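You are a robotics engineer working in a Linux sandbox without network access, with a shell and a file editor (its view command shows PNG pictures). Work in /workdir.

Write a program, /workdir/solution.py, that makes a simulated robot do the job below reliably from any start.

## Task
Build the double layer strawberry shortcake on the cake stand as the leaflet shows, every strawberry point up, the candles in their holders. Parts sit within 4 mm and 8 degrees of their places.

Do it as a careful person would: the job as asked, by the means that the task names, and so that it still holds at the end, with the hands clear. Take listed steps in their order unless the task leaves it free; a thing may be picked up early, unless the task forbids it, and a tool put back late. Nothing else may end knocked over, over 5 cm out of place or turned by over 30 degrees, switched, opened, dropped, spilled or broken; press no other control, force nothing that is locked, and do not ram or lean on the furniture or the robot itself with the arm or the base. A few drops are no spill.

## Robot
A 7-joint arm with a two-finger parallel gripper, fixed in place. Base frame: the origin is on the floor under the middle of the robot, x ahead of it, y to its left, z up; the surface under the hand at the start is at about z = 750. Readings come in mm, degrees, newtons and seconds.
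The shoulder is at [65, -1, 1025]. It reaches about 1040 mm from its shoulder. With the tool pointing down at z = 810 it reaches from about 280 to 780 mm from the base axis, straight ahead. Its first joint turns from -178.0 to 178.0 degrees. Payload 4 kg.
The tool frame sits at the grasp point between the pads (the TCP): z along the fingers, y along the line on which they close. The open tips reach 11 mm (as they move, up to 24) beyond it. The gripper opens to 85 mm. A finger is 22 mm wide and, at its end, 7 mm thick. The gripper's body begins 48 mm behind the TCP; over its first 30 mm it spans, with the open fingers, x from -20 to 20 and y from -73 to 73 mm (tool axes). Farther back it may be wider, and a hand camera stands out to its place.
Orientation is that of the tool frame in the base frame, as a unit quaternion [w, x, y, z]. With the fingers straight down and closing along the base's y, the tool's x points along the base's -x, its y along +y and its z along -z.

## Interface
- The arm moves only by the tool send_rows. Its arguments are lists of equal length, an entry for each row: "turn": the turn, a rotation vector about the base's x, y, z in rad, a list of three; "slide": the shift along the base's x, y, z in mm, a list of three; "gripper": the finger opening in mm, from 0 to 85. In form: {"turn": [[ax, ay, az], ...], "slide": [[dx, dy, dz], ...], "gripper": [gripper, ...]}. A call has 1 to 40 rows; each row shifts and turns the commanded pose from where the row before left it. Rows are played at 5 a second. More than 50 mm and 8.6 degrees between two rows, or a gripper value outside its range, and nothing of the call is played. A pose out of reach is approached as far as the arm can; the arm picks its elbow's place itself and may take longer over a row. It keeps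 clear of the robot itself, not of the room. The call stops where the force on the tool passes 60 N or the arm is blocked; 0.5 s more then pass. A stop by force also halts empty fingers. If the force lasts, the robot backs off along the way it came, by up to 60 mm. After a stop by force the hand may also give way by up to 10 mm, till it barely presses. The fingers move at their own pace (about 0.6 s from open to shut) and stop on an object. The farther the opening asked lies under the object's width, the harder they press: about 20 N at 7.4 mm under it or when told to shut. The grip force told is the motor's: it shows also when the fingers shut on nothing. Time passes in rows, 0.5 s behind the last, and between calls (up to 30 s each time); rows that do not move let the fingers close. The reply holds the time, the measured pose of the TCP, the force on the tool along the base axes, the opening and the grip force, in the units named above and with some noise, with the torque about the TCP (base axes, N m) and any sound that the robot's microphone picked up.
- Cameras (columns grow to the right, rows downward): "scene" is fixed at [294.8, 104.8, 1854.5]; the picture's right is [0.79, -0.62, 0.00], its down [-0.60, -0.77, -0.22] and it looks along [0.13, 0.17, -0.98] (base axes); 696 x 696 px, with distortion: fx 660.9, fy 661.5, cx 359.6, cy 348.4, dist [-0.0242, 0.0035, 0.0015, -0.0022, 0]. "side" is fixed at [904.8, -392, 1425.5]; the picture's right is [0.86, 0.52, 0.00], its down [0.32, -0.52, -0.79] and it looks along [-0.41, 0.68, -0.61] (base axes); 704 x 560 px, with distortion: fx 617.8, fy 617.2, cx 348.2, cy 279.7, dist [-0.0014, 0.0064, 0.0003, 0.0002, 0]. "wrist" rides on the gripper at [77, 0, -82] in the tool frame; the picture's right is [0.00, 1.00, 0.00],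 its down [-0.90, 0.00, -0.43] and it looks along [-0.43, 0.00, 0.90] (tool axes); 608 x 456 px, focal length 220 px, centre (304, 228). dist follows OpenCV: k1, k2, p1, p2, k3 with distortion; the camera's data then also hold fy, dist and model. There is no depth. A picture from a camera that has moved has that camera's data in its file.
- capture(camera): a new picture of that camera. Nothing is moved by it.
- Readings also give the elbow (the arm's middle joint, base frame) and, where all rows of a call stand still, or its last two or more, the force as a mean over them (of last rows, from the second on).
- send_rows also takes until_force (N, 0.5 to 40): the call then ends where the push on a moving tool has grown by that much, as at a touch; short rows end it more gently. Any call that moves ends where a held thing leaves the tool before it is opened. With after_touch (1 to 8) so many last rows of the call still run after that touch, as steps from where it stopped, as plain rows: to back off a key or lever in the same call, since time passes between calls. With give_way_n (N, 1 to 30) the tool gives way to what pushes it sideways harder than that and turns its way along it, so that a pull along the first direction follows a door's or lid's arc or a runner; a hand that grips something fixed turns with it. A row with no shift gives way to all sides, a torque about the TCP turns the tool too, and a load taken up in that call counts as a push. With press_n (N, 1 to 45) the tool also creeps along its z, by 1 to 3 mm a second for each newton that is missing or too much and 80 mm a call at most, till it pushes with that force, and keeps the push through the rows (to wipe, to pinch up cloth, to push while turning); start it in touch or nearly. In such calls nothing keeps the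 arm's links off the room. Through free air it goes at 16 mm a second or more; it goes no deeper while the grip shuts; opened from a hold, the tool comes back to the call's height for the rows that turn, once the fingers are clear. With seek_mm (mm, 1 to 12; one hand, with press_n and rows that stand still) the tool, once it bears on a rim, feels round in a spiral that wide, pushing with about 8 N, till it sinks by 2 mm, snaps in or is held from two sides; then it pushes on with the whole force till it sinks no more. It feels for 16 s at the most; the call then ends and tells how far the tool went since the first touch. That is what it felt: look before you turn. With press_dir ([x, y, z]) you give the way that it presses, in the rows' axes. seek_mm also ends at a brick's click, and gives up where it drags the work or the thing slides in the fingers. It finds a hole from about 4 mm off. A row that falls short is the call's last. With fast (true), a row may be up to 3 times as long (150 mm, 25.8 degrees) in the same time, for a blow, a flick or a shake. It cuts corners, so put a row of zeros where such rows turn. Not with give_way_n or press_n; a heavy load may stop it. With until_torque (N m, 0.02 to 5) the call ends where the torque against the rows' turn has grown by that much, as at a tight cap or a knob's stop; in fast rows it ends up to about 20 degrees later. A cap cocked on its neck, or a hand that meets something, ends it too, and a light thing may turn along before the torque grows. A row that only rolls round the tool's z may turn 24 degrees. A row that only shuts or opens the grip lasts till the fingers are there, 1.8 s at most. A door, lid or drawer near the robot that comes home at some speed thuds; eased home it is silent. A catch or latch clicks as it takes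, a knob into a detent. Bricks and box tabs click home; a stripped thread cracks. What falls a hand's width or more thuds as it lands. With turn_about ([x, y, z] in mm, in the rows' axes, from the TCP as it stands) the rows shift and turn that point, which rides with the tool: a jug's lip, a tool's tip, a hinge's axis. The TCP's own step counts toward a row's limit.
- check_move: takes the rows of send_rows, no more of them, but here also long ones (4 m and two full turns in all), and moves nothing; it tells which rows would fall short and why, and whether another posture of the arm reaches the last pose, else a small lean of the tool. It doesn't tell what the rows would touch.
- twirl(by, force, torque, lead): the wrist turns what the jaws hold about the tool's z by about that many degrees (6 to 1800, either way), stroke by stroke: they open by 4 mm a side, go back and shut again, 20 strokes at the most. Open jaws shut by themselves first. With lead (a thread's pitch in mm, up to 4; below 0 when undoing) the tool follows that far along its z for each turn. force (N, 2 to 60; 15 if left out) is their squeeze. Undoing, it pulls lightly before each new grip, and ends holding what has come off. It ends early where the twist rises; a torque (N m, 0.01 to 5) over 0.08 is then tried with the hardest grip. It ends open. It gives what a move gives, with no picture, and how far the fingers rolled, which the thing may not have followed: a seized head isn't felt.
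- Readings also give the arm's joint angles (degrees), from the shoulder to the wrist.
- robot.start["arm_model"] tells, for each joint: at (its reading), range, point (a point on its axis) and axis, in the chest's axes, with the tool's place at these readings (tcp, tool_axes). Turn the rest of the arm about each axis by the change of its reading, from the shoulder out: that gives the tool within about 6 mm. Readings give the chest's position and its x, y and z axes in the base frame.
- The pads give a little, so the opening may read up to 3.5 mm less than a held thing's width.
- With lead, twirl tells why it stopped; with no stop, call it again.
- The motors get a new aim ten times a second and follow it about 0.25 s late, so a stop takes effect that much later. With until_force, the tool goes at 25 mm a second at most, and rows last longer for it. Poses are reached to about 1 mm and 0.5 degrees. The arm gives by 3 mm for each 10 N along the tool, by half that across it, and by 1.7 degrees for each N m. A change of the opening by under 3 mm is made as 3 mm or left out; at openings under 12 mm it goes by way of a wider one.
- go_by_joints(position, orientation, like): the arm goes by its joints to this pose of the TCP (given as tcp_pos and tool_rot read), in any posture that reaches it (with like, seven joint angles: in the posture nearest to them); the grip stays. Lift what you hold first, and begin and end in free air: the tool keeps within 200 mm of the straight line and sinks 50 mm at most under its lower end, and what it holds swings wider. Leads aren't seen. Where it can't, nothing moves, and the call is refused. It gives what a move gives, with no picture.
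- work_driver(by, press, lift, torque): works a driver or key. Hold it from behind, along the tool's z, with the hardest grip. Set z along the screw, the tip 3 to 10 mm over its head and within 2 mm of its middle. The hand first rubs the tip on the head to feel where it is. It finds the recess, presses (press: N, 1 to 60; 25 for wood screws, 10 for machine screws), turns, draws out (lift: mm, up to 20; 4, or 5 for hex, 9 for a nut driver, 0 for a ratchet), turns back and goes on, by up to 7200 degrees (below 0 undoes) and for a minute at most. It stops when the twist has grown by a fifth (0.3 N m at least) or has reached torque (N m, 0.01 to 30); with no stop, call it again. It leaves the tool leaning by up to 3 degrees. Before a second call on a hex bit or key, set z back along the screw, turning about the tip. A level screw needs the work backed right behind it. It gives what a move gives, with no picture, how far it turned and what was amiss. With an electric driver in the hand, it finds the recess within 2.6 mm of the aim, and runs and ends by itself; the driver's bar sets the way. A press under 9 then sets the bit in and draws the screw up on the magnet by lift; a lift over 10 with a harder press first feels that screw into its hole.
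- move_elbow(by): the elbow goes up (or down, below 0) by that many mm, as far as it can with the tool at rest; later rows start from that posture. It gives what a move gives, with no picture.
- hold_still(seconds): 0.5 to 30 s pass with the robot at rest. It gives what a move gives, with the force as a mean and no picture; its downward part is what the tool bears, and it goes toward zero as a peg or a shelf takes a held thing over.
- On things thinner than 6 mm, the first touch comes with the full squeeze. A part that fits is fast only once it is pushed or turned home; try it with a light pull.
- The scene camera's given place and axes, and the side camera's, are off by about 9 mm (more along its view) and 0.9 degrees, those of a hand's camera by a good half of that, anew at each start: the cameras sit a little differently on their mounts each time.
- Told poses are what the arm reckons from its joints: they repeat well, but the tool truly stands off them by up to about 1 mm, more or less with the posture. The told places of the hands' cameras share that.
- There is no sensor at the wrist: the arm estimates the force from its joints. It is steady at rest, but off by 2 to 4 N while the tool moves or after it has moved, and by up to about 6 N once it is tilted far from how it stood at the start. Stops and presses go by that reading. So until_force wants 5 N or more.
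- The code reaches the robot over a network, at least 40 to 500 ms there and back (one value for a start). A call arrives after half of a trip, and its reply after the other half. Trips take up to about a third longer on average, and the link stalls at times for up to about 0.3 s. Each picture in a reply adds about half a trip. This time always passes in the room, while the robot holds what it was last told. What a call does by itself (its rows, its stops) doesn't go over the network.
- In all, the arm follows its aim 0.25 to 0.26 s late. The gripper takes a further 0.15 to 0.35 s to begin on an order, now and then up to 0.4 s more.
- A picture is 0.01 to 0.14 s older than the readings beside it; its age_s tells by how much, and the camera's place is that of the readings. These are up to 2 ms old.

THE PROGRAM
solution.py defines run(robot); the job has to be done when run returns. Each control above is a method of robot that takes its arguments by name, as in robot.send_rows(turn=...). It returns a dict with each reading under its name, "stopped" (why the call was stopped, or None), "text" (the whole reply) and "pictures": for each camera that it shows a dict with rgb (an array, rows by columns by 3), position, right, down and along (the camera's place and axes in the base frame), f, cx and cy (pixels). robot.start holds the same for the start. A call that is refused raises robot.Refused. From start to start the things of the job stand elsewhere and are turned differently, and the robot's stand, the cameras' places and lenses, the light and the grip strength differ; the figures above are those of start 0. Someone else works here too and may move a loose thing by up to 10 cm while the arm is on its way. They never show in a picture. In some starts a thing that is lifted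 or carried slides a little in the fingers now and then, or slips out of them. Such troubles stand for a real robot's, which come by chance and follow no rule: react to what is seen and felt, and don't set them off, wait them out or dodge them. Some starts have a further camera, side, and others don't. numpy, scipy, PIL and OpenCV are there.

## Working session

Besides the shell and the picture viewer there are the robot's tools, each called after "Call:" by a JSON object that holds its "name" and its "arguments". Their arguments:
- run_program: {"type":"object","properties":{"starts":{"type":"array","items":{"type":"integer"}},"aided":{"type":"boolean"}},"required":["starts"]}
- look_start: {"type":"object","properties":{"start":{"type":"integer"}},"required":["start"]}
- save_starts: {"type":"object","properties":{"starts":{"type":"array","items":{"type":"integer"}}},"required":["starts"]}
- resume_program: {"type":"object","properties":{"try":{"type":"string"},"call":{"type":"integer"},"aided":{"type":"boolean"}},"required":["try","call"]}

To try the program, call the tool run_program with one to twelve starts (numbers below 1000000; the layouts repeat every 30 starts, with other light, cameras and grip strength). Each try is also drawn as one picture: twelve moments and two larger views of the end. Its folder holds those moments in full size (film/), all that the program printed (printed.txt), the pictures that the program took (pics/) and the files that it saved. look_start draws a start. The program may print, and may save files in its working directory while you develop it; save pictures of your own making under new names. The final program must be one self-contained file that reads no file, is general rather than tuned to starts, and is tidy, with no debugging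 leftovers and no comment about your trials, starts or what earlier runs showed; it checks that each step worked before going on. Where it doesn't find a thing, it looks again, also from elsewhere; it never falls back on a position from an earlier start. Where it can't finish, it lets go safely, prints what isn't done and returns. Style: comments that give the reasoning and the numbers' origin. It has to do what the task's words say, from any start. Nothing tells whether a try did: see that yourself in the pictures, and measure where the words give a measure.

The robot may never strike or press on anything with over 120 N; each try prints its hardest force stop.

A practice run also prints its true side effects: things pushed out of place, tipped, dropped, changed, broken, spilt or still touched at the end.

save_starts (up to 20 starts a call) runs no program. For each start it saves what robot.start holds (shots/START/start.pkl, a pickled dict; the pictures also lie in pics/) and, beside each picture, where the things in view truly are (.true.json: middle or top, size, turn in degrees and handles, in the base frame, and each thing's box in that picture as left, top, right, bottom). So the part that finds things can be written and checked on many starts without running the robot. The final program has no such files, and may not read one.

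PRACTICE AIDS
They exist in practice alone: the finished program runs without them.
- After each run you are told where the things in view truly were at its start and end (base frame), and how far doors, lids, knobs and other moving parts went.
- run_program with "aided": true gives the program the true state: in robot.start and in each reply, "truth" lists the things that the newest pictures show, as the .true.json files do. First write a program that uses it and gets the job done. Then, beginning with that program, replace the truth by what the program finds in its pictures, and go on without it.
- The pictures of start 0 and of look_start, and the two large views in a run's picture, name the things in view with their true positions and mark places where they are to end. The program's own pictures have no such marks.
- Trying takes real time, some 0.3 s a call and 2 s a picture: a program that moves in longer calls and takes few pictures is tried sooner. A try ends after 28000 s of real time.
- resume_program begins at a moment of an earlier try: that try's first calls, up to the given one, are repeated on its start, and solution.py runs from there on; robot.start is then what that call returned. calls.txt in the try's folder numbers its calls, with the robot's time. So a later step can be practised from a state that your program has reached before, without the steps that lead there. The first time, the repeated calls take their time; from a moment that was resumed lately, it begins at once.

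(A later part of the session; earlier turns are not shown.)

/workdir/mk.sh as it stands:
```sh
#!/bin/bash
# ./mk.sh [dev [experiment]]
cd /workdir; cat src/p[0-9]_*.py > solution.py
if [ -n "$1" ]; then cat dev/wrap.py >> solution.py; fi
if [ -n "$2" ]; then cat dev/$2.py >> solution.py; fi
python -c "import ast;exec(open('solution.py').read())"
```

```bash
cd /workdir && ./mk.sh && cmp solution.py old/solution_v10.py && echo same && wc solution.py && cat src/p6_job.py
```

```text
same
 1553 10156 81161 solution.py
# ---------------------------------------------------------------------------------------------
# The job
# ---------------------------------------------------------------------------------------------

BERRY_GRIP = 31.     # the TCP above a berry's base: the tips end under its widest part, and just above a ring
NARROW = 34.         # the opening for a fallen berry: that gets in between the cream and the other berries
CANDLE_GRIP = 56.    # the TCP above a candle's foot
HANG = 46.           # so steeply the top layer hangs when its weight is right under the pinched holder


def rolled(layer, holder, radius, angle):
    """A layer that is tipped up by this holder, about a line `radius` behind the middle of its underside."""
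    azimuth = yaw_of(layer) + azimuth_of(holder)
    return turned(layer, spin(flat(azimuth - 90), angle), layer.pos - flat(azimuth, radius) - LAYER_THICKNESS * UP)


def misfit(layer, goal):
    """How far the worst of the berries' places is off because the layer is. It counts toward their 4 mm."""
    return max(apart(placed(layer, place), placed(goal, place)) for place in layer.places)


def plan_nudges(layer, goal):
    """One or two pushes, as (knob, shift of the layer's middle), that bring the layer to the goal.
    A flat thing that is pushed slowly moves along the force, and turns by lever times shift over
    the square of its friction radius."""
    radius = layer.friction_radius
    wanted = np.append((goal.pos - layer.pos)[:2], radius * np.radians(wrap(yaw_of(goal) - yaw_of(layer))))
    plans = []
    for chosen in itertools.chain(itertools.combinations(layer.knobs, 1), itertools.combinations(layer.knobs, 2)):
        effect = np.hstack([[[1, 0], [0, 1], np.cross(UP, layer.rot @ knob)[:2] / radius] for knob in chosen])
        pushes = np.linalg.lstsq(effect, wanted, rcond=None)[0]
        # What is left over, plus the errors that the pushes bring in: 0.5 mm each and a tenth of their length.
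        error = np.linalg.norm(effect @ pushes - wanted) + .5 * len(chosen) + .1 * np.linalg.norm(pushes)
        plans.append((error, [(knob, at(push, 0)) for knob, push in zip(chosen, pushes.reshape(-1, 2))]))
    return min(plans, key=lambda plan: plan[0])[1]


def berry_grasps(berry, azimuth, leans=(0,), asides=(0,)):
    """Tool poses that take a berry 14 mm above its base, so far aside of the pads' middle; those near this azimuth first."""
    rots = [pointing(azimuth + turn + back, lean) for turn in sorted(range(-90, 90, 15), key=abs) for back in (0, 180) for lean in leans]
    return [Pose(placed(berry, 14 * UP) + rot @ (aside, 0, 14 - BERRY_GRIP), rot) for aside in asides for rot in rots]


def righting_lean(in_hand):
    """The lean of the tool at which a held thing is upright."""
    return np.degrees(np.arctan2(in_hand.rot[0, 2], -in_hand.rot[2, 2]))


def holding(in_hand, foot, rot):
    """The tool pose with these axes that puts a held thing's foot at `foot`."""
    return Pose(foot - rot @ in_hand.pos, rot)


class Job(Bench):

    # ----- the layers -----

    def goal_of(self, layer, z):
        """The leaflet shows the cake square to the row in which the kit is laid out. Of the turns
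        that look like that, the layer gets the smallest."""
        return standing(at(self.stand.pos, z), yaw_of(layer) + wrap(self.heading - yaw_of(layer), layer.period))

    def nudge(self, layer, knob, push):
        """Pushes a peak or a holder with the inside of one open finger; a pinch would squash the layer out of true."""
        hand = self.hand
        spot, along = placed(layer, knob), push / np.linalg.norm(push)
        astride = Pose(spot + (TIP + layer.knob_height) * UP, pointing(facing(azimuth_of(push) + 90, spot)))
        self.travel(shifted(astride, 30 * UP), layer.knob_width + 12)
        hand.move(astride, 60.)
        turn = np.degrees(np.cross(spot - layer.pos, push)[2] / layer.friction_radius ** 2)
        layer.note(standing(layer.pos + push, yaw_of(layer) + turn))
        # Finger, arm and cream give by 2.4 mm together before the layer starts to slide.
        touch = shifted(astride, ((hand.width - layer.knob_width) / 2 + 2.4) * along)
        hand.follow(line(astride, touch, 15.) + line(touch, shifted(touch, placed(layer, knob) - spot), 8.))
        hand.move(shifted(hand.pose, -3 * along), 30.)
        hand.rise(25)

    def centre(self, layer, z):
        """Nudges a layer that lies at this height, on the stand or on the cake, into its place."""
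        for slack in (1.2, 1.2, 1.4, 1.6, 1.8, 2., 2.4, 2.8, 3.2, 3.6):
            view = self.find_layer(layer, z)
            layer.deform(strain_of(view, layer))   # anew each time, as the sponge slowly recovers
            layer.note(fit([view], layer.shape, layer.pose, (0, 1, 5), (3, 2))[0])
            goal = self.goal_of(layer, z)
            if misfit(layer, goal) < slack:
                # The berries are aimed halfway between their places on the layer and those over the stand.
                layer.aim(between(layer, goal, .5))
                return
            for knob, push in plan_nudges(layer, goal):
                self.nudge(layer, knob, push)
        raise Trouble('a layer could not be centred')

    def draw_bottom(self, z):
        """The layer is too wide for the fingers and too soft to be held out by its edge. So one cream
        peak is pinched and raised just over the stand's rim, and the layer is drawn along by it."""
        hand, layer, goal = self.hand, self.bottom, self.goal_of(self.bottom, z)
        lead = azimuth_of(goal.pos - layer.pos) - (yaw_of(layer) + yaw_of(goal)) / 2
        peak = min(PEAKS, key=lambda peak: abs(wrap(azimuth_of(peak) - lead)))
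        azimuth = facing(yaw_of(layer) + azimuth_of(peak), placed(layer, peak))
        grasp = Pose(peak + (TIP + 2.3) * UP, pointing(azimuth - yaw_of(layer)))   # in the layer's frame
        self.approach(layer, shifted(chain(layer, grasp), 50 * UP), 40.)
        start, end = chain(layer, grasp), chain(goal, grasp)
        layer.touched = True
        hand.move(start, 60.)
        # The peak gives slowly, so the fingers first just touch it. The second opening gives 6 to 9 N, which
        # holds it; at 3 to 6 N a strong gripper hunts, and its jerks bruise the cream (measured from 16 to 35 N).
        for opening in (25.5, 19):
            hand.grip(opening, 8)
        if hand.squeeze > 4:   # grippers differ, from 2 to 6 N for each mm
            self.give = np.clip((hand.width - hand.opening) / hand.squeeze, .17, .5)
        hand.carry()
        raised, length = max(start.pos[2], end.pos[2]) + 8, apart(start.pos, end.pos)
        way = line(start, Pose(at(start.pos, raised), start.rot), 20.)
        # Drawn faster than about 25 mm/s (5 mm a row), the layer takes the loose tin along. For the last 100 mm
        # the stand bears it; then it is let down and drawn briskly, as the peak slowly creeps out of the pinch.
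        for rest in (*np.arange(length, 100, -4.4), *np.linspace(min(length, 100), 0, 10)):
            pose = between(end, start, rest / length)
            way.append(Pose(at(pose.pos, np.interp(rest, (60, 100), (end.pos[2] + 1, raised))), pose.rot))
        with contextlib.suppress(Dropped):
            hand.follow(way)
        left = chain(hand.pose, inverse(grasp))
        layer.note(standing(at(left.pos, layer.pos[2]), yaw_of(left)))
        hand.release(40)
        hand.rise(45)

    def place_bottom(self):
        layer = self.bottom
        in_dish, on_tin = (self.board + height + LAYER_THICKNESS for height in (DISH_HEIGHT, TIN_HEIGHT))
        for _ in range(4):
            self.draw_bottom(in_dish)
            self.find_stand()
            # Within 25 mm of the middle it has come off the rim.
            self.find_layer(layer, in_dish if apart(layer.pos, self.stand.pos) < 25 else on_tin)
            if apart(layer.pos, self.stand.pos) < 25:
                self.centre(layer, in_dish)
                return
        raise Trouble('the bottom layer could not be drawn onto the stand')

    def pinch_holder(self, holder, firmer):
        """The holders are all that the top layer can be taken by. A pinch of about 6 N carries its 4.7 N
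        and does not yet dent it; under that, a holder measures 12.6 mm. Returns the tool's pose in the layer's frame."""
        hand, layer = self.hand, self.top
        # The fingers close along the radius. When the layer hangs, the inner pad then bears a part of its
        # weight; were it all left to friction, the holder would creep out.
        azimuth = facing(yaw_of(layer) + azimuth_of(holder) + 90, placed(layer, holder)) - yaw_of(layer)
        for lean in range(8, 25):   # as little as keeps the far layer in reach; the tips' lower corners just clear it
            rot = pointing(azimuth, lean)
            grasp = Pose(holder + (1.6 + 11 * np.sin(np.radians(lean))) * UP - TIP * rot[:, 2], rot)
            if in_reach(shifted(chain(layer, grasp), 25 * UP)):
                break
        view = self.approach(layer, shifted(chain(layer, grasp), 25 * UP), 26.)
        layer.note(fit_near(view, layer))
        layer.touched = True
        hand.move(chain(layer, grasp), 50.)
        hand.settle(chain(layer, grasp))
        for less in (0, .35, .7, 1.05):
            hand.grip(12.6 - 5.8 * self.give - firmer - less, 1)
            hand.wait(.5)   # the first squeeze is twice as hard, till the sponge has given way
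            if hand.squeeze > 5.4:
                hand.carry()
                return grasp
            hand.release(26)
            hand.wait(1.5)
        raise Trouble('the top layer could not be gripped')

    def carry_top(self, z, firmer):
        """One holder cannot hold the layer level. So it is rolled up over the edge of its tin till it
        hangs, carried that way, and rolled down again from the two farthest peaks, all in one move."""
        hand, layer = self.hand, self.top
        holder = max(HOLDERS, key=lambda holder: apart(placed(layer, holder), np.zeros(2)))
        grasp = self.pinch_holder(holder, firmer)
        goal = self.goal_of(layer, z)
        outward = flat(yaw_of(layer) + azimuth_of(holder))
        edge = TIN_RADIUS + (layer.pos - layer.tin) @ outward if layer.pos[2] > layer.tin[2] + 20 else LAYER_RADIUS
        way = []
        for phase in np.linspace(0, 24, int(max(apart(layer.pos, goal.pos) / 7.5, 39)))[1:]:   # keeps rows under 45 mm
            # The parts overlap, but it rises only when it nearly hangs. It passes 30 mm over its place.
            across, angle = ease(phase, 7, 15), HANG * (ease(phase, 0, 6) - ease(phase, 16, 24))
            height = layer.pos[2] + 1 + (z + 30 - layer.pos[2]) * ease(phase, 4, 10) - 26 * ease(phase, 13, 17) - 4.5 * ease(phase, 16, 24)
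            level = between(layer, goal, across)
            way.append(chain(rolled(Pose(at(level.pos, height), level.rot), holder, edge + (83 - edge) * across, angle), grasp))
        with contextlib.suppress(Dropped):
            hand.follow(way)
        left = chain(hand.pose, inverse(grasp))
        layer.note(standing(at(left.pos, z if apart(left.pos, goal.pos) < 150 else layer.pos[2]), yaw_of(left)))
        hand.release(26)
        hand.wait(1.5)
        hand.move(backed(hand.pose, 30), 60.)

    def place_top(self):
        layer = self.top
        on_cake = self.bottom.pos[2] + PEAK_HEIGHT + LAYER_THICKNESS
        for attempt in range(4):
            self.carry_top(on_cake, .2 * attempt)
            if layer.pos[2] == on_cake:
                self.fixed['berry'] = []   # the lower ones are out of view now
                self.centre(layer, on_cake)
                return
            # It slipped out early, and lies on its tin again or on the board.
            self.find_layer(layer, layer.tin[2] + LAYER_THICKNESS, self.board + LAYER_THICKNESS)
        raise Trouble('the top layer could not be carried onto the cake')

    # ----- taking up berries and candles -----

    def clearest(self, poses, opening, approach, margin=1.5, way_out=0.):
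        """The first of the tool poses at which the hand is clear of everything, there, `approach` mm back along
        the fingers and shifted by `way_out`; else the nearest to that. None if even that is far from clear."""
        poses = [pose for pose in poses if in_reach(pose) and in_reach(backed(pose, approach))]
        rooms = []
        for pose in poses:
            stations = [backed(shifted(pose, by), back) for by in (0., way_out) for back in (0., approach)]
            rooms.append(self.headroom(stations, hand_points(opening), margin).min())
            if rooms[-1] > .5:
                return pose
        return poses[np.argmax(rooms)] if rooms and max(rooms) > -3 else None

    def shows_held(self, view, in_hand):
        """A berry is gripped too lightly for the force to tell whether it is still there. But 0.7 to 0.9
        of its outline are red while it is, and under 0.1 once it stands 45 mm lower."""
        return red_mask(view)[covered(view, BERRY, [chain(self.hand.pose, in_hand)])].mean() > .45

    def take_berry(self, berry, grasp):
        """Returns the berry's pose in the tool frame. The fingers stop about 0.6 mm short of their order,
        so its very width gives about 1 N, ten times its weight. Told 1 mm less at once, they now and
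        then jerk and dent it; so the order falls in small steps, each from a wider opening."""
        hand = self.hand
        width = np.ptp(placed(berry, BERRY[0].cloud) @ grasp.rot[:, 1])
        # One that does not stand free on the board has little room round it. It may also lean, and is then wider than it seems.
        awkward = berry.pos[2] > self.board + 2 or apart(grasp.pos, berry.pos) > 2
        if not hand.move(grasp, 90., **{'until_force': 6} if awkward else {}):
            hand.move(backed(grasp, 60))
            raise Dropped('a finger met something beside the berry')
        hand.settle(grasp)
        wider = (-1., -.4) if awkward else ()
        for less in (*wider, .1, .3, .5, .8, 1.1, 1.5, 1.9, 2.3, 2.8):
            hand.grip(width - less, 1)
            if hand.mean_squeeze(2) > .55:
                in_hand = chain(inverse(hand.pose), berry)
                hand.carry(placed(in_hand, BERRY[0].cloud), lambda: self.shows_held(self.look(), in_hand))
                return in_hand
            hand.grip(width + 6, 1)
        hand.move(backed(grasp, 60))
        raise Dropped('there was no berry between the fingers')

    def take_candle(self, candle, grasp):
        """Returns the candle's pose in the tool frame. Wax takes the full grip."""
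        hand = self.hand
        hand.move(grasp, 70.)
        hand.settle(grasp)
        hand.grip(0, 5)
        if not hand.holds():
            hand.release(26)
            hand.move(backed(grasp, 60))
            raise Dropped('there was no candle between the fingers')
        in_hand = chain(inverse(hand.pose), candle)
        hand.carry(placed(in_hand, CANDLE[0].cloud))
< truncated lines 260-289 >
...next(filter(None, (self.clearest(poses, NARROW, 25., margin) for margin in (1.5, .5, -.7))), None), None
        grasp = self.clearest(berry_grasps(berry, azimuth, leans), NARROW, 25.)
        if grasp is not None:
            return grasp, None
        # It has rolled against the stand, a tin or a layer. The very edge of the pads, 11 mm from their middle, draws it out.
        middle = placed(berry, 14 * UP)
        beside, _ = min(self.floors(), key=lambda floor: abs(apart(floor[0], middle) - floor[1]))
        away = azimuth_of(middle - beside)
        rots = [rot for lean in (0, 20, 40) for rot in (pointing(away + 180, lean), pointing(away, -lean))]
        poses = [backed(Pose(middle + flat(away, aside), rot), BERRY_GRIP - 14) for aside in np.arange(3, 10.1, .5) for rot in rots]
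        for way_out in (flat(away, 30), flat(away, 15), flat(away, 7)):
            grasp = self.clearest(poses, NARROW, 25., way_out=way_out)
            if grasp is not None:
                break
        return grasp, way_out

    def recover_berry(self):
        """Finds a berry that fell or was moved and makes it the next to be taken, standing it up if need be."""
        hand = self.hand
        for _ in range(6):
            berry = self.find_stray(BERRIES)
            if berry is None:
                return
            foot = placed(berry, 13 * UP) - 13 * UP
            if tilt_of(berry) < 12 and self.clearest(berry_grasps(standing(foot), azimuth_of(foot)), 40., 25.) is not None:
                self.loose['berry'].insert(0, foot)
                return
            grasp, way_out = self.stray_grasp(berry)
            if grasp is None:
                if way_out is not None and self.loose['berry']:
                    return   # on the board it can wait; there is more room once the top layer has left its tin
                raise Trouble('a fallen berry lies where the fingers have no room')
            try:
                self.travel(backed(grasp, 50), NARROW)
                hand.move(backed(grasp, 30))
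                in_hand = self.take_berry(berry, grasp)
                if way_out is None:
                    hand.move(backed(grasp, 25), 60.)
                    self.put_on_tin(BERRY, in_hand)
                    continue
                hand.move(shifted(grasp, way_out), 30.)
                hand.release(40)
                hand.move(backed(hand.pose, 45), 60.)
            except Trouble:
                if hand.confirm:   # only empty fingers can try again
                    raise
            self.look_down(berry.pos, 150.)

    def pick_berry(self, twist):
        """Takes the next standing berry. Returns its pose in the tool frame."""
        loose = self.loose['berry']
        if not loose:
            self.recover_berry()
        if not loose:
            raise Trouble('no loose berry was found')
        berry = standing(loose.pop(0))
        grasp = self.clearest(berry_grasps(berry, azimuth_of(berry.pos) + twist), 40., 25.)
        if grasp is None:
            raise Dropped('the berry cannot be taken from above')
        self.travel(shifted(grasp, 60 * UP), 40.)
        seen, share = fit([self.look()], BERRY, berry, (0, 1))
        if share < .55 or apart(seen.pos, berry.pos) > 4:
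            raise Dropped('the berry is no longer where it was')
        in_hand = self.take_berry(seen, shifted(grasp, seen.pos - berry.pos))
        self.hand.rise(25)
        return in_hand

    def place_berry(self, layer, place):
        """Returns where the berry then stands."""
        hand = self.hand
        goal = placed(layer, place)
        # Between peaks and next to holders, the fingers have room on the line through the cake's middle.
        rot = pointing(facing(azimuth_of(goal - layer.pos) + 90, goal))
        in_hand = self.pick_berry(twist_of(Pose(goal, rot)))
        view = self.approach(layer, holding(in_hand, goal + 40 * UP, rot))
        if not self.shows_held(view, in_hand):
            hand.forget()
            raise Dropped('the berry is not in the fingers')
        # A ring leaves about 1.2 mm of play. It is measured in one picture with the berry, so that errors cancel.
        goal, expected = placed(fit_near(view, layer, place), place), chain(hand.pose, in_hand)
        berry, _ = fit([view], BERRY, expected, (0, 1), (10, 5, 2))
        if apart(berry.pos, expected.pos) > 1.3:   # it may have slid down, and then its size in the picture tells how far
            berry = min(berry, fit([view], BERRY, berry, (0, 1, 2), (4, 2, 2))[0], key=lambda pose: pose.pos[2])
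        down = shifted(hand.pose, goal - berry.pos)
        hand.move(shifted(down, 9 * UP), 50.)
        hand.settle(shifted(down, 9 * UP))
        hand.move(shifted(down, .5 * UP), 30.)
        hand.release(37)
        hand.rise(45)
        berry, share = fit([self.look()], BERRY, standing(goal), (0, 1))
        if share < .55:
            raise Dropped('the berry does not stand in its place')
        return berry.pos

    def fill(self, layer, place):
        """A berry that stands 2 mm off is taken up and set down again; with the layer's own error
        that keeps it well within 4 mm. The slack grows with each try."""
        slack = 2.
        for _ in range(10):
            try:
                foot = self.place_berry(layer, place)
            except Dropped:
                self.recover_berry()
                continue
            if apart(foot, placed(layer, place)) < slack:
                self.fixed['berry'].append(foot)
                return
            self.loose['berry'].insert(0, foot)
            slack = min(slack + .4, 3.)
        raise Trouble('a berry could not be placed')

    def check_berries(self, layer):
        """Looks at all places at once. Returns those that hold no standing berry."""
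        view = self.approach(layer, camera_at(layer.pos + 230 * UP, azimuth_of(layer.pos), 8.), 85.)
        self.fixed['berry'], empty = [], []
        for place in layer.places:
            berry, share = fit([view], BERRY, standing(placed(layer, place)), (0, 1), (4, 2))
            if share > .55 and apart(berry.pos, placed(layer, place)) < 3:
                self.fixed['berry'].append(berry.pos)
            else:
                empty.append(place)
        return empty

    def lay_berries(self, layer, empty):
        for _ in range(4):
            for place in empty:
                self.fill(layer, place)
            empty = self.check_berries(layer)
            if not empty:
                return
            for _ in empty:
                self.recover_berry()
        raise Trouble('not all berries stayed in their places')

    # ----- the candles -----

    def pick_lying_candle(self, candle):
        """Takes it across, as deep as there is room, with the camera on the side of the wick where the
        last joint allows. Returns its pose in the tool frame."""
        azimuth = azimuth_of(candle.rot[:, 2])
        rots = [pointing(azimuth + back, lean) for back in (0, 180) for lean in (0, -20, 20, -35, 35)]
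        # Between holders it may have to be taken anywhere along its length, by fingers that barely open.
        for stations, opening, margin in (((52, 58, 46, 40), 18., 1.5), (range(64, 3, -3), 13., .5)):
            grasp = self.clearest([Pose(placed(candle, station * UP) - (TIP - depth) * rot[:, 2], rot) for rot in rots
                                   for station in stations for depth in (8, 5, 3, 0)], opening, 25., margin)
            if grasp is not None:
                break
        else:
            raise Trouble('a fallen candle lies where the fingers have no room')
        self.travel(backed(grasp, 50), opening)
        self.hand.move(backed(grasp, 30))
        in_hand = self.take_candle(candle, grasp)
        self.hand.move(backed(grasp, 25), 60.)
        return in_hand

    def pick_candle(self, lost):
        """Takes the next candle; one that was lost goes first. Returns its pose in the tool frame."""
        loose = self.loose['candle']
        for _ in range(4 * (lost or not loose)):
            candle = self.find_stray(CANDLES)
            if candle is None:
                break
            if min(tilt_of(candle), 180 - tilt_of(candle)) < 15:   # it is back in a socket, or in a holder
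                middle = placed(candle, 34 * UP)
                on_cake = apart(middle, self.top.pos) < LAYER_RADIUS
                loose.insert(0, at(middle, self.top.pos[2] + HOLDER_HEIGHT - SOCKET_DEPTH if on_cake else self.board + CANDLE_FOOT))
                break
            in_hand = self.pick_lying_candle(candle)
            if -25 < righting_lean(in_hand) < 115 and (in_hand.pos @ in_hand.rot)[2] < -35:   # its foot is free, and can point down
                return in_hand
            self.put_on_tin(CANDLE, in_hand)
        if not loose:
            raise Trouble('no loose candle was found')
        candle = standing(loose.pop(0))
        # Turned as it will be over the cake, the hand errs alike at both ends of the way.
        # Other turns and leans are for a candle that stands close to the cake.
        rots = [pointing(azimuth_of(self.top.pos) + turn, lean) for lean in (0, 20, 35) for turn in sorted(range(-120, 121, 30), key=abs)]
        grasp = self.clearest([Pose(candle.pos + CANDLE_GRIP * UP, rot) for rot in rots], 22., 25.)
        if grasp is None:
            raise Trouble('a candle stands where the fingers have no room')
        self.travel(shifted(grasp, 55 * UP), 22.)
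        seen, share = fit([self.look()], CANDLE_TOP, candle, (0, 1), (10, 4, 2))
        if share < .55:
            raise Dropped('the candle is no longer where it was')
        in_hand = self.take_candle(seen, shifted(grasp, seen.pos - candle.pos))
        self.hand.rise(30, 50.)
        return in_hand

    def feel_candle(self, in_hand):
        """A picture cannot tell a candle that slid down from one that swung. Touching the tin with its
        foot gives the height, and then the picture gives the rest. Returns its pose in the tool frame."""
        hand, tin = self.hand, self.bottom.tin
        rot = pointing(azimuth_of(tin), righting_lean(in_hand))
        self.travel(holding(in_hand, tin + 15 * UP, rot))
        if hand.move(holding(in_hand, tin - 12 * UP, rot), 8., until_force=6):
            raise Trouble('the held candle did not touch the tin')
        candle = chain(hand.pose, in_hand)
        in_hand = chain(inverse(hand.pose), Pose(at(candle.pos, tin[2]), candle.rot))
        hand.rise(20)
        view = self.look()
        candle, _ = fit([view], CANDLE_END, chain(hand.pose, in_hand), (0, 1), (14, 6, 2))
        candle, _ = fit([view], CANDLE, candle, (0, 1, 3, 4), (14, 6, 2))
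        return chain(inverse(hand.pose), candle)

    def insert_candle(self, in_hand, holder):
        hand = self.hand
        seat = holder + (HOLDER_HEIGHT - SOCKET_DEPTH) * UP
        for slack in (1.8, 2.3, 2.8, 3.5):   # the candle's tapered foot finds the hole from about 2 mm off
            rots = [pointing(azimuth_of(self.top.pos) + turn, righting_lean(in_hand)) for turn in (0, 25, -25, 50, -50)]
            home = self.clearest([holding(in_hand, placed(self.top, seat), rot) for rot in rots], 18., 55.)
            if home is None:
                raise Trouble('there is no room for the hand at a holder')
            view = self.approach(self.top, shifted(home, 28 * UP))
            expected = chain(hand.pose, in_hand)
            candle, share = fit([view], CANDLE_END, expected, (0, 1), (12, 5, 2))
            # Seen against the holder, the foot seems 1 mm nearer to the camera than it is (measured).
            seen = candle.pos - flat(azimuth_of(view.camera.pos - candle.pos))
            if share > .45 and apart(seen, expected.pos) < slack:
                # Candle and holders are measured in one picture, so that the arm's and the camera's errors cancel.
                foot = placed(fit_near(view, self.top), seat)
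                home = shifted(hand.pose, foot - seen)
                hand.move(shifted(home, (SOCKET_DEPTH + 3) * UP), 50.)
                hand.settle(shifted(home, (SOCKET_DEPTH + 3) * UP))
                hand.move(home, 12., until_force=7)
                if hand.pose.pos[2] < home.pos[2] + 2:
                    hand.release(18)
                    hand.move(backed(hand.pose, 55), 80.)
                    return foot
                hand.rise(20)
            in_hand = self.feel_candle(in_hand)
        raise Trouble('a candle would not go into its holder')

    def seated(self, view, foot):
        candle, share = fit([view], CANDLE_TOP, standing(foot), (0, 1), (4, 2))
        return share > .5 and apart(candle.pos, foot) < 2.5

    def place_candle(self, holder):
        for attempt in range(6):
            try:
                foot = self.insert_candle(self.pick_candle(lost=attempt > 0), holder)
            except Dropped:
                continue
            if self.seated(self.look(), foot):
                self.fixed['candle'].append(foot)
                return
        raise Trouble('a candle could not be placed')

    def place_candles(self):
        # The farthest holder first: then the hand and its camera have the others to themselves.
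        for holder in sorted(self.top.knobs, key=lambda holder: -apart(placed(self.top, holder), np.zeros(2))):
            self.place_candle(holder)

    def check_cake(self):
        """Whatever the last steps may have knocked is put right."""
        self.lay_berries(self.top, [])
        view = self.look_down(self.top.pos + 70 * self.behind, 230., 0.)
        if not all(self.seated(view, foot) for foot in self.fixed['candle']):
            raise Trouble('a candle does not stand in its holder')

    # ----- all of it -----

    def let_go(self):
        """Sets down what is still held where it is, and takes the hand away."""
        hand = self.hand
        hand.forget()
        if hand.holds():
            hand.move(Pose(at(hand.pose.pos, self.board + TIP), hand.pose.rot), 15., until_force=5)
            hand.release(min(hand.width + 12, 85))
        self.withdraw()


def run(robot):
    job = Job(robot)
    steps = [('finding the parts', job.survey),
             ('the bottom layer', job.place_bottom),
             ('the eight lower berries', lambda: job.lay_berries(job.bottom, job.bottom.places)),
             ('the top layer', job.place_top),
             ('the six upper berries', lambda: job.lay_berries(job.top, job.top.places)),
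             ('the candles', job.place_candles),
             ('the last check', job.check_cake)]
    for k, (_, step) in enumerate(steps):
        try:
            step()
        except (Trouble, robot.Refused) as trouble:
            print(f'Stopped, as {trouble}. Not done:', ', '.join(name for name, _ in steps[k:]))
            break
    else:
        print('The cake is built.')
    try:
        job.let_go()
    except (Trouble, robot.Refused) as trouble:
        print(f'The hand could not be taken away, as {trouble}.')
```

```bash
cd /workdir && ls -t dev | head -40 && cat mk.sh && cat dev/g22.py && cat src/p4_hand.py
```

```text
g22.py
g19.py
g21.py
m26.py
st26.py
sc2.py
cov3.py
exp.py
g20.py
cand.py
g18.py
g17.py
emb.py
cov2.py
cov.py
tin3.py
g16.py
g15.py
ub3.py
ub2.py
ub.py
w1.py
moved3.py
g14.py
rd.py
sl2.py
c3.py
c2.py
g13.py
wrap.py
k14.py
h1.py
g12.py
sl.py
t2.py
t1.py
c1.py
g11.py
k13.py
k12.py
#!/bin/bash
# ./mk.sh [dev [experiment]]
cd /workdir; cat src/p[0-9]_*.py > solution.py
if [ -n "$1" ]; then cat dev/wrap.py >> solution.py; fi
if [ -n "$2" ]; then cat dev/$2.py >> solution.py; fi
python -c "import ast;exec(open('solution.py').read())"

def raw_strain(job,z):
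    layer=job.top; view=job.find_layer(layer,z)
    spots = np.array([spot[:2] for spot, _ in layer.marks])
    seen = np.array([placed(chain(inverse(layer), _fit([view], parts, layer.pose, (0, 1))[0]), spot)[:2] for spot, parts in layer.marks])
    _, (wide, narrow), axes = np.linalg.svd(np.linalg.lstsq(spots, seen, rcond=None)[0])
    return round(100*(1-narrow/wide),1)
def experiment(robot):
    job=Job(robot); hand=job.hand; job.survey()
    layer=job.bottom
    peak=min(PEAKS,key=lambda p:apart(placed(layer,p),job.stand.pos))
    azimuth = facing(yaw_of(layer) + azimuth_of(peak), placed(layer, peak))
    grasp = chain(layer,Pose(peak + (TIP + 2.3) * UP, pointing(azimuth - yaw_of(layer))))
    job.travel(shifted(grasp,50*UP),40.); hand.move(grasp,60.)
    for opening in (25.5, 19): hand.grip(opening, 8)
    job.give=np.clip((hand.width - hand.opening) / hand.squeeze, .17, .5)
    LOG('trial give',round(job.give,3),hand.width,hand.squeeze)
    hand.release(40); hand.rise(45)
    layer=job.top; z=layer.pos[2]; LOG('trial base',raw_strain(job,z))
    holder = max(HOLDERS, key=lambda holder: apart(placed(layer, holder), np.zeros(2)))
    for more in (.9,.6,.3,0,-.3,-.6):
        azimuth = facing(yaw_of(layer) + azimuth_of(holder) + 90, placed(layer, holder)) - yaw_of(layer)
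        for lean in range(8, 25):
            rot = pointing(azimuth, lean)
            grasp = Pose(holder + (1.6 + 11 * np.sin(np.radians(lean))) * UP - TIP * rot[:, 2], rot)
            if in_reach(shifted(chain(layer, grasp), 25 * UP)): break
        job.travel(shifted(chain(layer, grasp), 25 * UP), 26.)
        hand.move(chain(layer, grasp), 50.); hand.settle(chain(layer, grasp))
        order=12.6-5.8*job.give+more
        hand.grip(order,1); t=hand.readings['time']; o=[f'{hand.width}/{hand.squeeze}']
        for k in range(5): hand.wait(.5); o.append(f'{hand.width}/{hand.squeeze}')
        t=hand.readings['time']-t
        hand.release(26); hand.wait(1.5); hand.move(backed(hand.pose,30),60.)
        LOG(f'trial {more:4.1f} {order:.2f}',*o,f'dt {t/5:.1f} strain',raw_strain(job,z))
# ---------------------------------------------------------------------------------------------
# The arm
# ---------------------------------------------------------------------------------------------

SHOULDER = np.array([60., 0., 1025.])
CAMERA = np.array([77., 0., -82.])   # the hand camera, in the tool frame
TIP = 23.5                           # nearly shut fingers reach so far beyond the TCP


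class Trouble(Exception):
    """A step did not work."""


class Dropped(Trouble):
    """What was held has left the fingers."""


def pointing(azimuth, lean=0.):
    """Tool axes with the fingers down and the camera toward `azimuth`; `lean` swings the tips that way."""
    return spin(flat(azimuth - 90), lean) @ np.column_stack([flat(azimuth), flat(azimuth - 90), -UP])


def facing(azimuth, point, period=180.):
    """Of the azimuths that are a period apart, the one that points most nearly away from the robot."""
    return azimuth_of(point) + wrap(azimuth - azimuth_of(point), period)


def camera_at(point, azimuth, lean):
    """The tool pose that puts the hand camera at this point."""
    rot = pointing(azimuth, lean)
    return Pose(point - rot @ CAMERA, rot)


def backed(pose, by):
    """The tool pose, drawn back along its fingers."""
    return shifted(pose, -by * pose.rot[:, 2])


def twist_of(pose):
    """How far the last joint is turned from facing outward. It ends at half a turn."""
    return wrap(azimuth_of(pose.rot[:, 1]) + 90 - azimuth_of(pose.pos))


def reachable(pose):
    """The tool pose, drawn toward the robot as far as need be. By the arm's model the wrist is
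    310 mm behind the TCP, and gets 735 mm from the shoulder."""
    arm = backed(pose, 310).pos - SHOULDER
    beyond = np.hypot(*arm[:2]) - np.sqrt(max(733 ** 2 - arm[2] ** 2, 0))
    return shifted(pose, flat(azimuth_of(arm), -max(beyond, 0)))


def in_reach(pose):
    """The fully bent elbow leaves the wrist 243 mm from the shoulder."""
    near = np.linalg.norm(backed(pose, 310).pos - SHOULDER) < 255
    return not near and abs(twist_of(pose)) < 150 and apart(reachable(pose).pos, pose.pos) == 0


def hand_points(opening):
    """Points on the outside of the hand, in the tool frame: the pads, their links, the body with the wrist
    behind it, and the camera. The sizes are the task's, and from pictures of the hand by the side camera."""
    half = opening / 2
    pads = [(x, side * y, z) for x in (-11, -4, 4, 11) for y in (half, half + 7) for z in (TIP, 12, 0, -12) for side in (1, -1)]
    # A finger's outer link runs up to a knuckle that stays over 60 mm out, however far the fingers shut.
    links = [(half + 18, -16), (half + 15, -48), (half, -48), *np.linspace((half + 31, -29), (63 + half / 4, -60 - half / 2), 5)]
    knuckles = [(x, side * y, z) for x in (-19, -6, 6, 19) for y, z in links for side in (1, -1)]
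    body = [flat(a, 46) - depth * UP for a in range(0, 360, 20) for depth in range(78, 260, 20)]
    camera = [CAMERA + (x, y, z) for x in (-20, 0, 20) for y in (-30, -15, 0, 15, 30) for z in (-25, 10)]
    return np.vstack([pads, knuckles, body, camera])


def ease(row, first, last):
    """The share of a move that is done at this row, if it starts and ends gently at the other two."""
    return (1 - np.cos(np.pi * np.clip((row - first) / (last - first), 0, 1))) / 2


def line(start, end, speed=170.):
    """A pose for each row of a straight move; at most 34 mm and 7.6 degrees a row, under the robot's limits."""
    turn = np.degrees(Rotation.from_matrix(end.rot @ start.rot.T).magnitude())
    rows = int(5 * max(np.linalg.norm(end.pos - start.pos) / speed, turn / 38) * np.pi / 2) + 1
    return [between(start, end, ease(row + 1, 0, rows)) for row in range(rows)]


class Hand:
    def __init__(self, robot):
        self.robot = robot
        self.readings = robot.start
        self.opening = 85.             # the order that goes with every row
        self.load = np.zeros((0, 3))   # while a thing is held: points on its outside, in the tool frame,
        self.confirm = None            # and a function that tells whether it still is

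    @property
    def pose(self):
        w, x, y, z = self.readings['tool_rot']
        return Pose(np.array(self.readings['tcp_pos'], float), Rotation.from_quat([x, y, z, w]).as_matrix())

    @property
    def width(self):
        return self.readings['width']

    @property
    def squeeze(self):
        return self.readings['grip_force']

    def holds(self):
        """Empty fingers read up to 0.2 N, or the motor's full force once they are shut."""
        return self.squeeze > .25 and self.width > 3

    def wait(self, seconds):
        self.readings = self.robot.hold_still(seconds=seconds)

    def mean_squeeze(self, count):
        """The grip force scatters by 0.3 N, so it is read several times, half a second apart."""
        forces = [self.squeeze]
        while len(forces) < count:
            self.wait(.5)
            forces.append(self.squeeze)
        return np.mean(forces)

    def grip(self, opening, rows=2):
        self.opening = float(opening)
        still = [[0., 0., 0.]] * rows
        self.readings = self.robot.send_rows(turn=still, slide=still, gripper=[self.opening] * rows)

    def carry(self, load=(), confirm=None):
        self.load, self.confirm = np.reshape(load, (-1, 3)), confirm or self.holds

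    def forget(self):
        self.load, self.confirm = np.zeros((0, 3)), None

    def release(self, opening):
        self.forget()
        self.grip(opening, 3)

    def follow(self, poses, **options):
        """Plays the poses as rows. Returns False where a touch that was asked for ended them."""
        # The last row is repeated, as the arm follows a quarter of a second late.
        poses = [reachable(pose) for pose in poses + poses[-1:] * 2]
        end = poses[-1]
        while poses:
            steps = list(zip([self.pose] + poses, poses[:40]))
            self.readings = self.robot.send_rows(
                turn=[Rotation.from_matrix(b.rot @ a.rot.T).as_rotvec().tolist() for a, b in steps],
                slide=[(b.pos - a.pos).tolist() for a, b in steps], gripper=[self.opening] * len(steps), **options)
            done, stopped = len(steps), self.readings['stopped']
            if stopped and 'left the tool' in stopped:
                # A soft thing that settles in the grip sets this stop off too: then go on from the nearest row.
                self.wait(.5)
                done = 1 + np.argmin([np.linalg.norm(b.pos - self.pose.pos) + 100 * np.linalg.norm(b.rot - self.pose.rot)
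                                      for _, b in steps])
            elif stopped and 'until_force' in options:
                return False
            elif stopped:
                raise Trouble(f'the arm was stopped ({stopped})')
            if self.confirm and (stopped or not self.holds()) and not self.confirm():
                self.forget()
                raise Dropped('what was held slipped out of the fingers')
            poses = poses[done:]
            if poses and (stopped or np.linalg.norm(poses[0].pos - self.pose.pos) > 48):
                poses[:1] = line(self.pose, poses[0])   # the arm first catches up with its rows
        if np.linalg.norm(self.pose.pos - end.pos) > 10:
            raise Trouble('a place is out of reach')
        return True

    def move(self, pose, speed=170., **options):
        return self.follow(line(self.pose, pose, speed), **options)

    def rise(self, by, speed=100.):
        self.move(shifted(self.pose, by * UP), speed)

    def settle(self, pose):
        """A move ends up to 1 mm off, but the reading is good to 0.1 mm, so the rest can be made up."""
        for _ in range(3):
            if np.linalg.norm(self.pose.pos - pose.pos) < .3:
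                break
            self.move(pose, 30.)

    def way_to(self, pose):
        """The rows of a straight move. A long turn goes by way of facing outward, as the last joint must.
        Before or after a deep lean the turn is made with the fingers down, or the wrist would flip over."""
        start = self.pose
        twists = np.linspace(twist_of(start), twist_of(pose), 3)
        if abs(tilt_of(pose) - tilt_of(start)) < 50:
            twists = twists[1:2] if np.ptp(twists) > 140 else []
        middle = (start.pos + pose.pos) / 2
        stops = [start] + [Pose(middle, pointing(azimuth_of(middle) + twist)) for twist in twists] + [pose]
        return [row for a, b in zip(stops, stops[1:]) for row in line(a, b)]

    def flipped(self):
        """A wrist that has flipped over leaves the last joint too little travel."""
        return abs(self.readings['joint angles'][4]) > 90

    def swing(self, pose):
        """Goes by the joints, into the elbow-up posture from which the whole board is in reach."""
        x, y, z, w = Rotation.from_matrix(pose.rot).as_quat()
        self.readings = self.robot.go_by_joints(position=pose.pos.tolist(), orientation=[w, x, y, z],
                                                like=[float(azimuth_of(pose.pos)), 20, 0, 90, 0, 70, 0])
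```

```bash
cd /workdir && cat dev/score.py | head -80; cat dev/sc2.py; ls runs | tail -30
```

```text
import pickle,glob,sys,numpy as np,re
def flat(a,r): return r*np.array([np.cos(np.radians(a)),np.sin(np.radians(a))])
def state(fs):
    "latest truth of each place"
    out={}
    for f in fs:
        T=pickle.load(open(f,'rb')).get('truth') or []
        st=[t for t in T if 'stand' in t['name']]
        if st: out['stand']=st[0]
        if 'stand' not in out: continue
        c=np.array(out['stand']['centre'][:2]); h=out['stand']['yaw']
        for t in T:
            p=np.array(t['centre'][:2]); z=t['centre'][2]
            if 'sponge' in t['name']: out[t['name'][:3]]=(p-c,t['yaw']-h,t['tilt'],z)
            if 'straw' in t['name']:
                for key,z0,n,r in (('L',840,8,76),('U',911,6,72)):
                    d=[p-c-flat(h+360/n*k,r) for k in range(n)]; k=int(np.argmin(np.linalg.norm(d,axis=1)))
                    if abs(z-z0)<5 and np.linalg.norm(d[k])<20: out[key+str(k)]=(d[k],t['tilt'],z)
    return out
for r in sys.argv[1:]:
    fs=sorted(glob.glob(r+'/[0-9]*.pkl')); cut=[k for k,f in enumerate(fs) if 'pinch_holder' in f]
    a=state(fs[:cut[0]+1]) if cut else {}; b=state(fs); log=open(r+'/log.txt').read()
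    f=lambda s,k,n:' '.join((f'{np.linalg.norm(s[k+str(j)][0]):.1f}'+(f'/{s[k+str(j)][1]}' if s[k+str(j)][1] else '')) if k+str(j) in s else '-' for j in range(n))
    print(r[5:],'bot',b['bot'][:2],'top',b['top'][:3],'str',re.findall(r'strength (\S+)',log),'nudges',log.count('> nudge'),'raise',log.count('RAISE'),'stop',log.count('STOP'))
    print('    before',f(a,'L',8),'| after',f(b,'L',8),'| upper',f(b,'U',6))
import numpy as np,sys
def flat(a,r): return r*np.array([np.cos(np.radians(a)),np.sin(np.radians(a))])
def score(name,st,bot,top,L,U,yaw=-45,ty=-45):
    st,bot,top=map(np.array,(st,bot,top))
    e=lambda P,c,n,r,y:[min(np.linalg.norm(np.array(p)-c-flat(y+360/n*k,r)) for k in range(n)) for p in P]
    print(name,'bot %.1f top %.1f'%(np.linalg.norm(bot-st),np.linalg.norm(top-st)),'| lower max %.1f'%max(e(L,st,8,76,yaw)),'| upper vs stand',np.round(e(U,st,6,72,yaw),1),'vs layer',np.round(e(U,top,6,72,ty),1))
if __name__=='__main__':
  P=lambda s:[tuple(map(float,x.split(','))) for x in s.split()]
  score(20,(565,344),(565,344),(566,344),P('566,268 512,291 489,345 512,399 565,420 620,398 641,344 619,290'),P('514,394 636,363 547,274 585,414 497,325'))
  score(21,(554,365),(554,366),(554,366),P('554,290 500,312 478,366 501,420 554,441 609,418 630,365 606,312'),P('503,417 624,385 536,296 573,434 485,347'))
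  score(22,(547,365),(547,364),(548,366),P('547,289 493,311 471,365 493,418 547,440 601,419 623,364 600,311'),P('496,417 617,385 528,297 567,436 477,348'))
  score(23,(547,365),(547,365),(548,365),P('547,290 494,311 472,365 493,418 547,441 601,419 624,365 601,311'),P('498,417 618,384 530,296 567,435 479,346'))
  score(24,(528,388),(528,388),(528,388),P('528,311 474,335 452,389 474,442 529,464 583,441 603,386 581,333'),P('478,439 598,406 510,319 548,457 459,370'),-46)
  score(25,(547,365),(547,366),(548,364),P('548,290 494,312 471,367 493,419 547,441 601,418 622,365 601,312'),P('497,416 617,384 530,295 566,435 478,346'))
  score(26,(569,346),(568,345),(567,345),P('568,269 514,292 492,346 515,399 569,422 623,399 643,345 621,292'),P('517,397 635,362 552,279 584,413 501,330'))
  score(27,(486,381),(487,382),(487,382),P('487,305 433,327 410,382 433,434 486,457 541,435 563,381 539,327'),P('435,432 556,401 469,312 504,451 417,363'),-44)
  score(28,(547,365),(547,365),(547,364),P('547,289 494,312 470,365 493,418 547,441 601,419 624,366 601,311'),P('496,415 616,383 529,295 565,434 478,346'))
  score(29,(547,365),(547,365),(547,365),P('547,289 494,311 470,365 493,418 547,441 602,418 622,364 601,311'),P('497,416 616,383 529,297 565,435 478,346'))
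083_start222
084_start216
085_start216
086_start20
086_start21
086_start22
086_start23
086_start24
086_start25
086_start26
086_start27
086_start28
086_start29
087_start26
088_start26
089_start26
090_start26
091_start26
092_start193
092_start240
092_start241
092_start242
092_start243
092_start244
092_start245
092_start246
092_start253
092_start26
092_start43
092_start56
```

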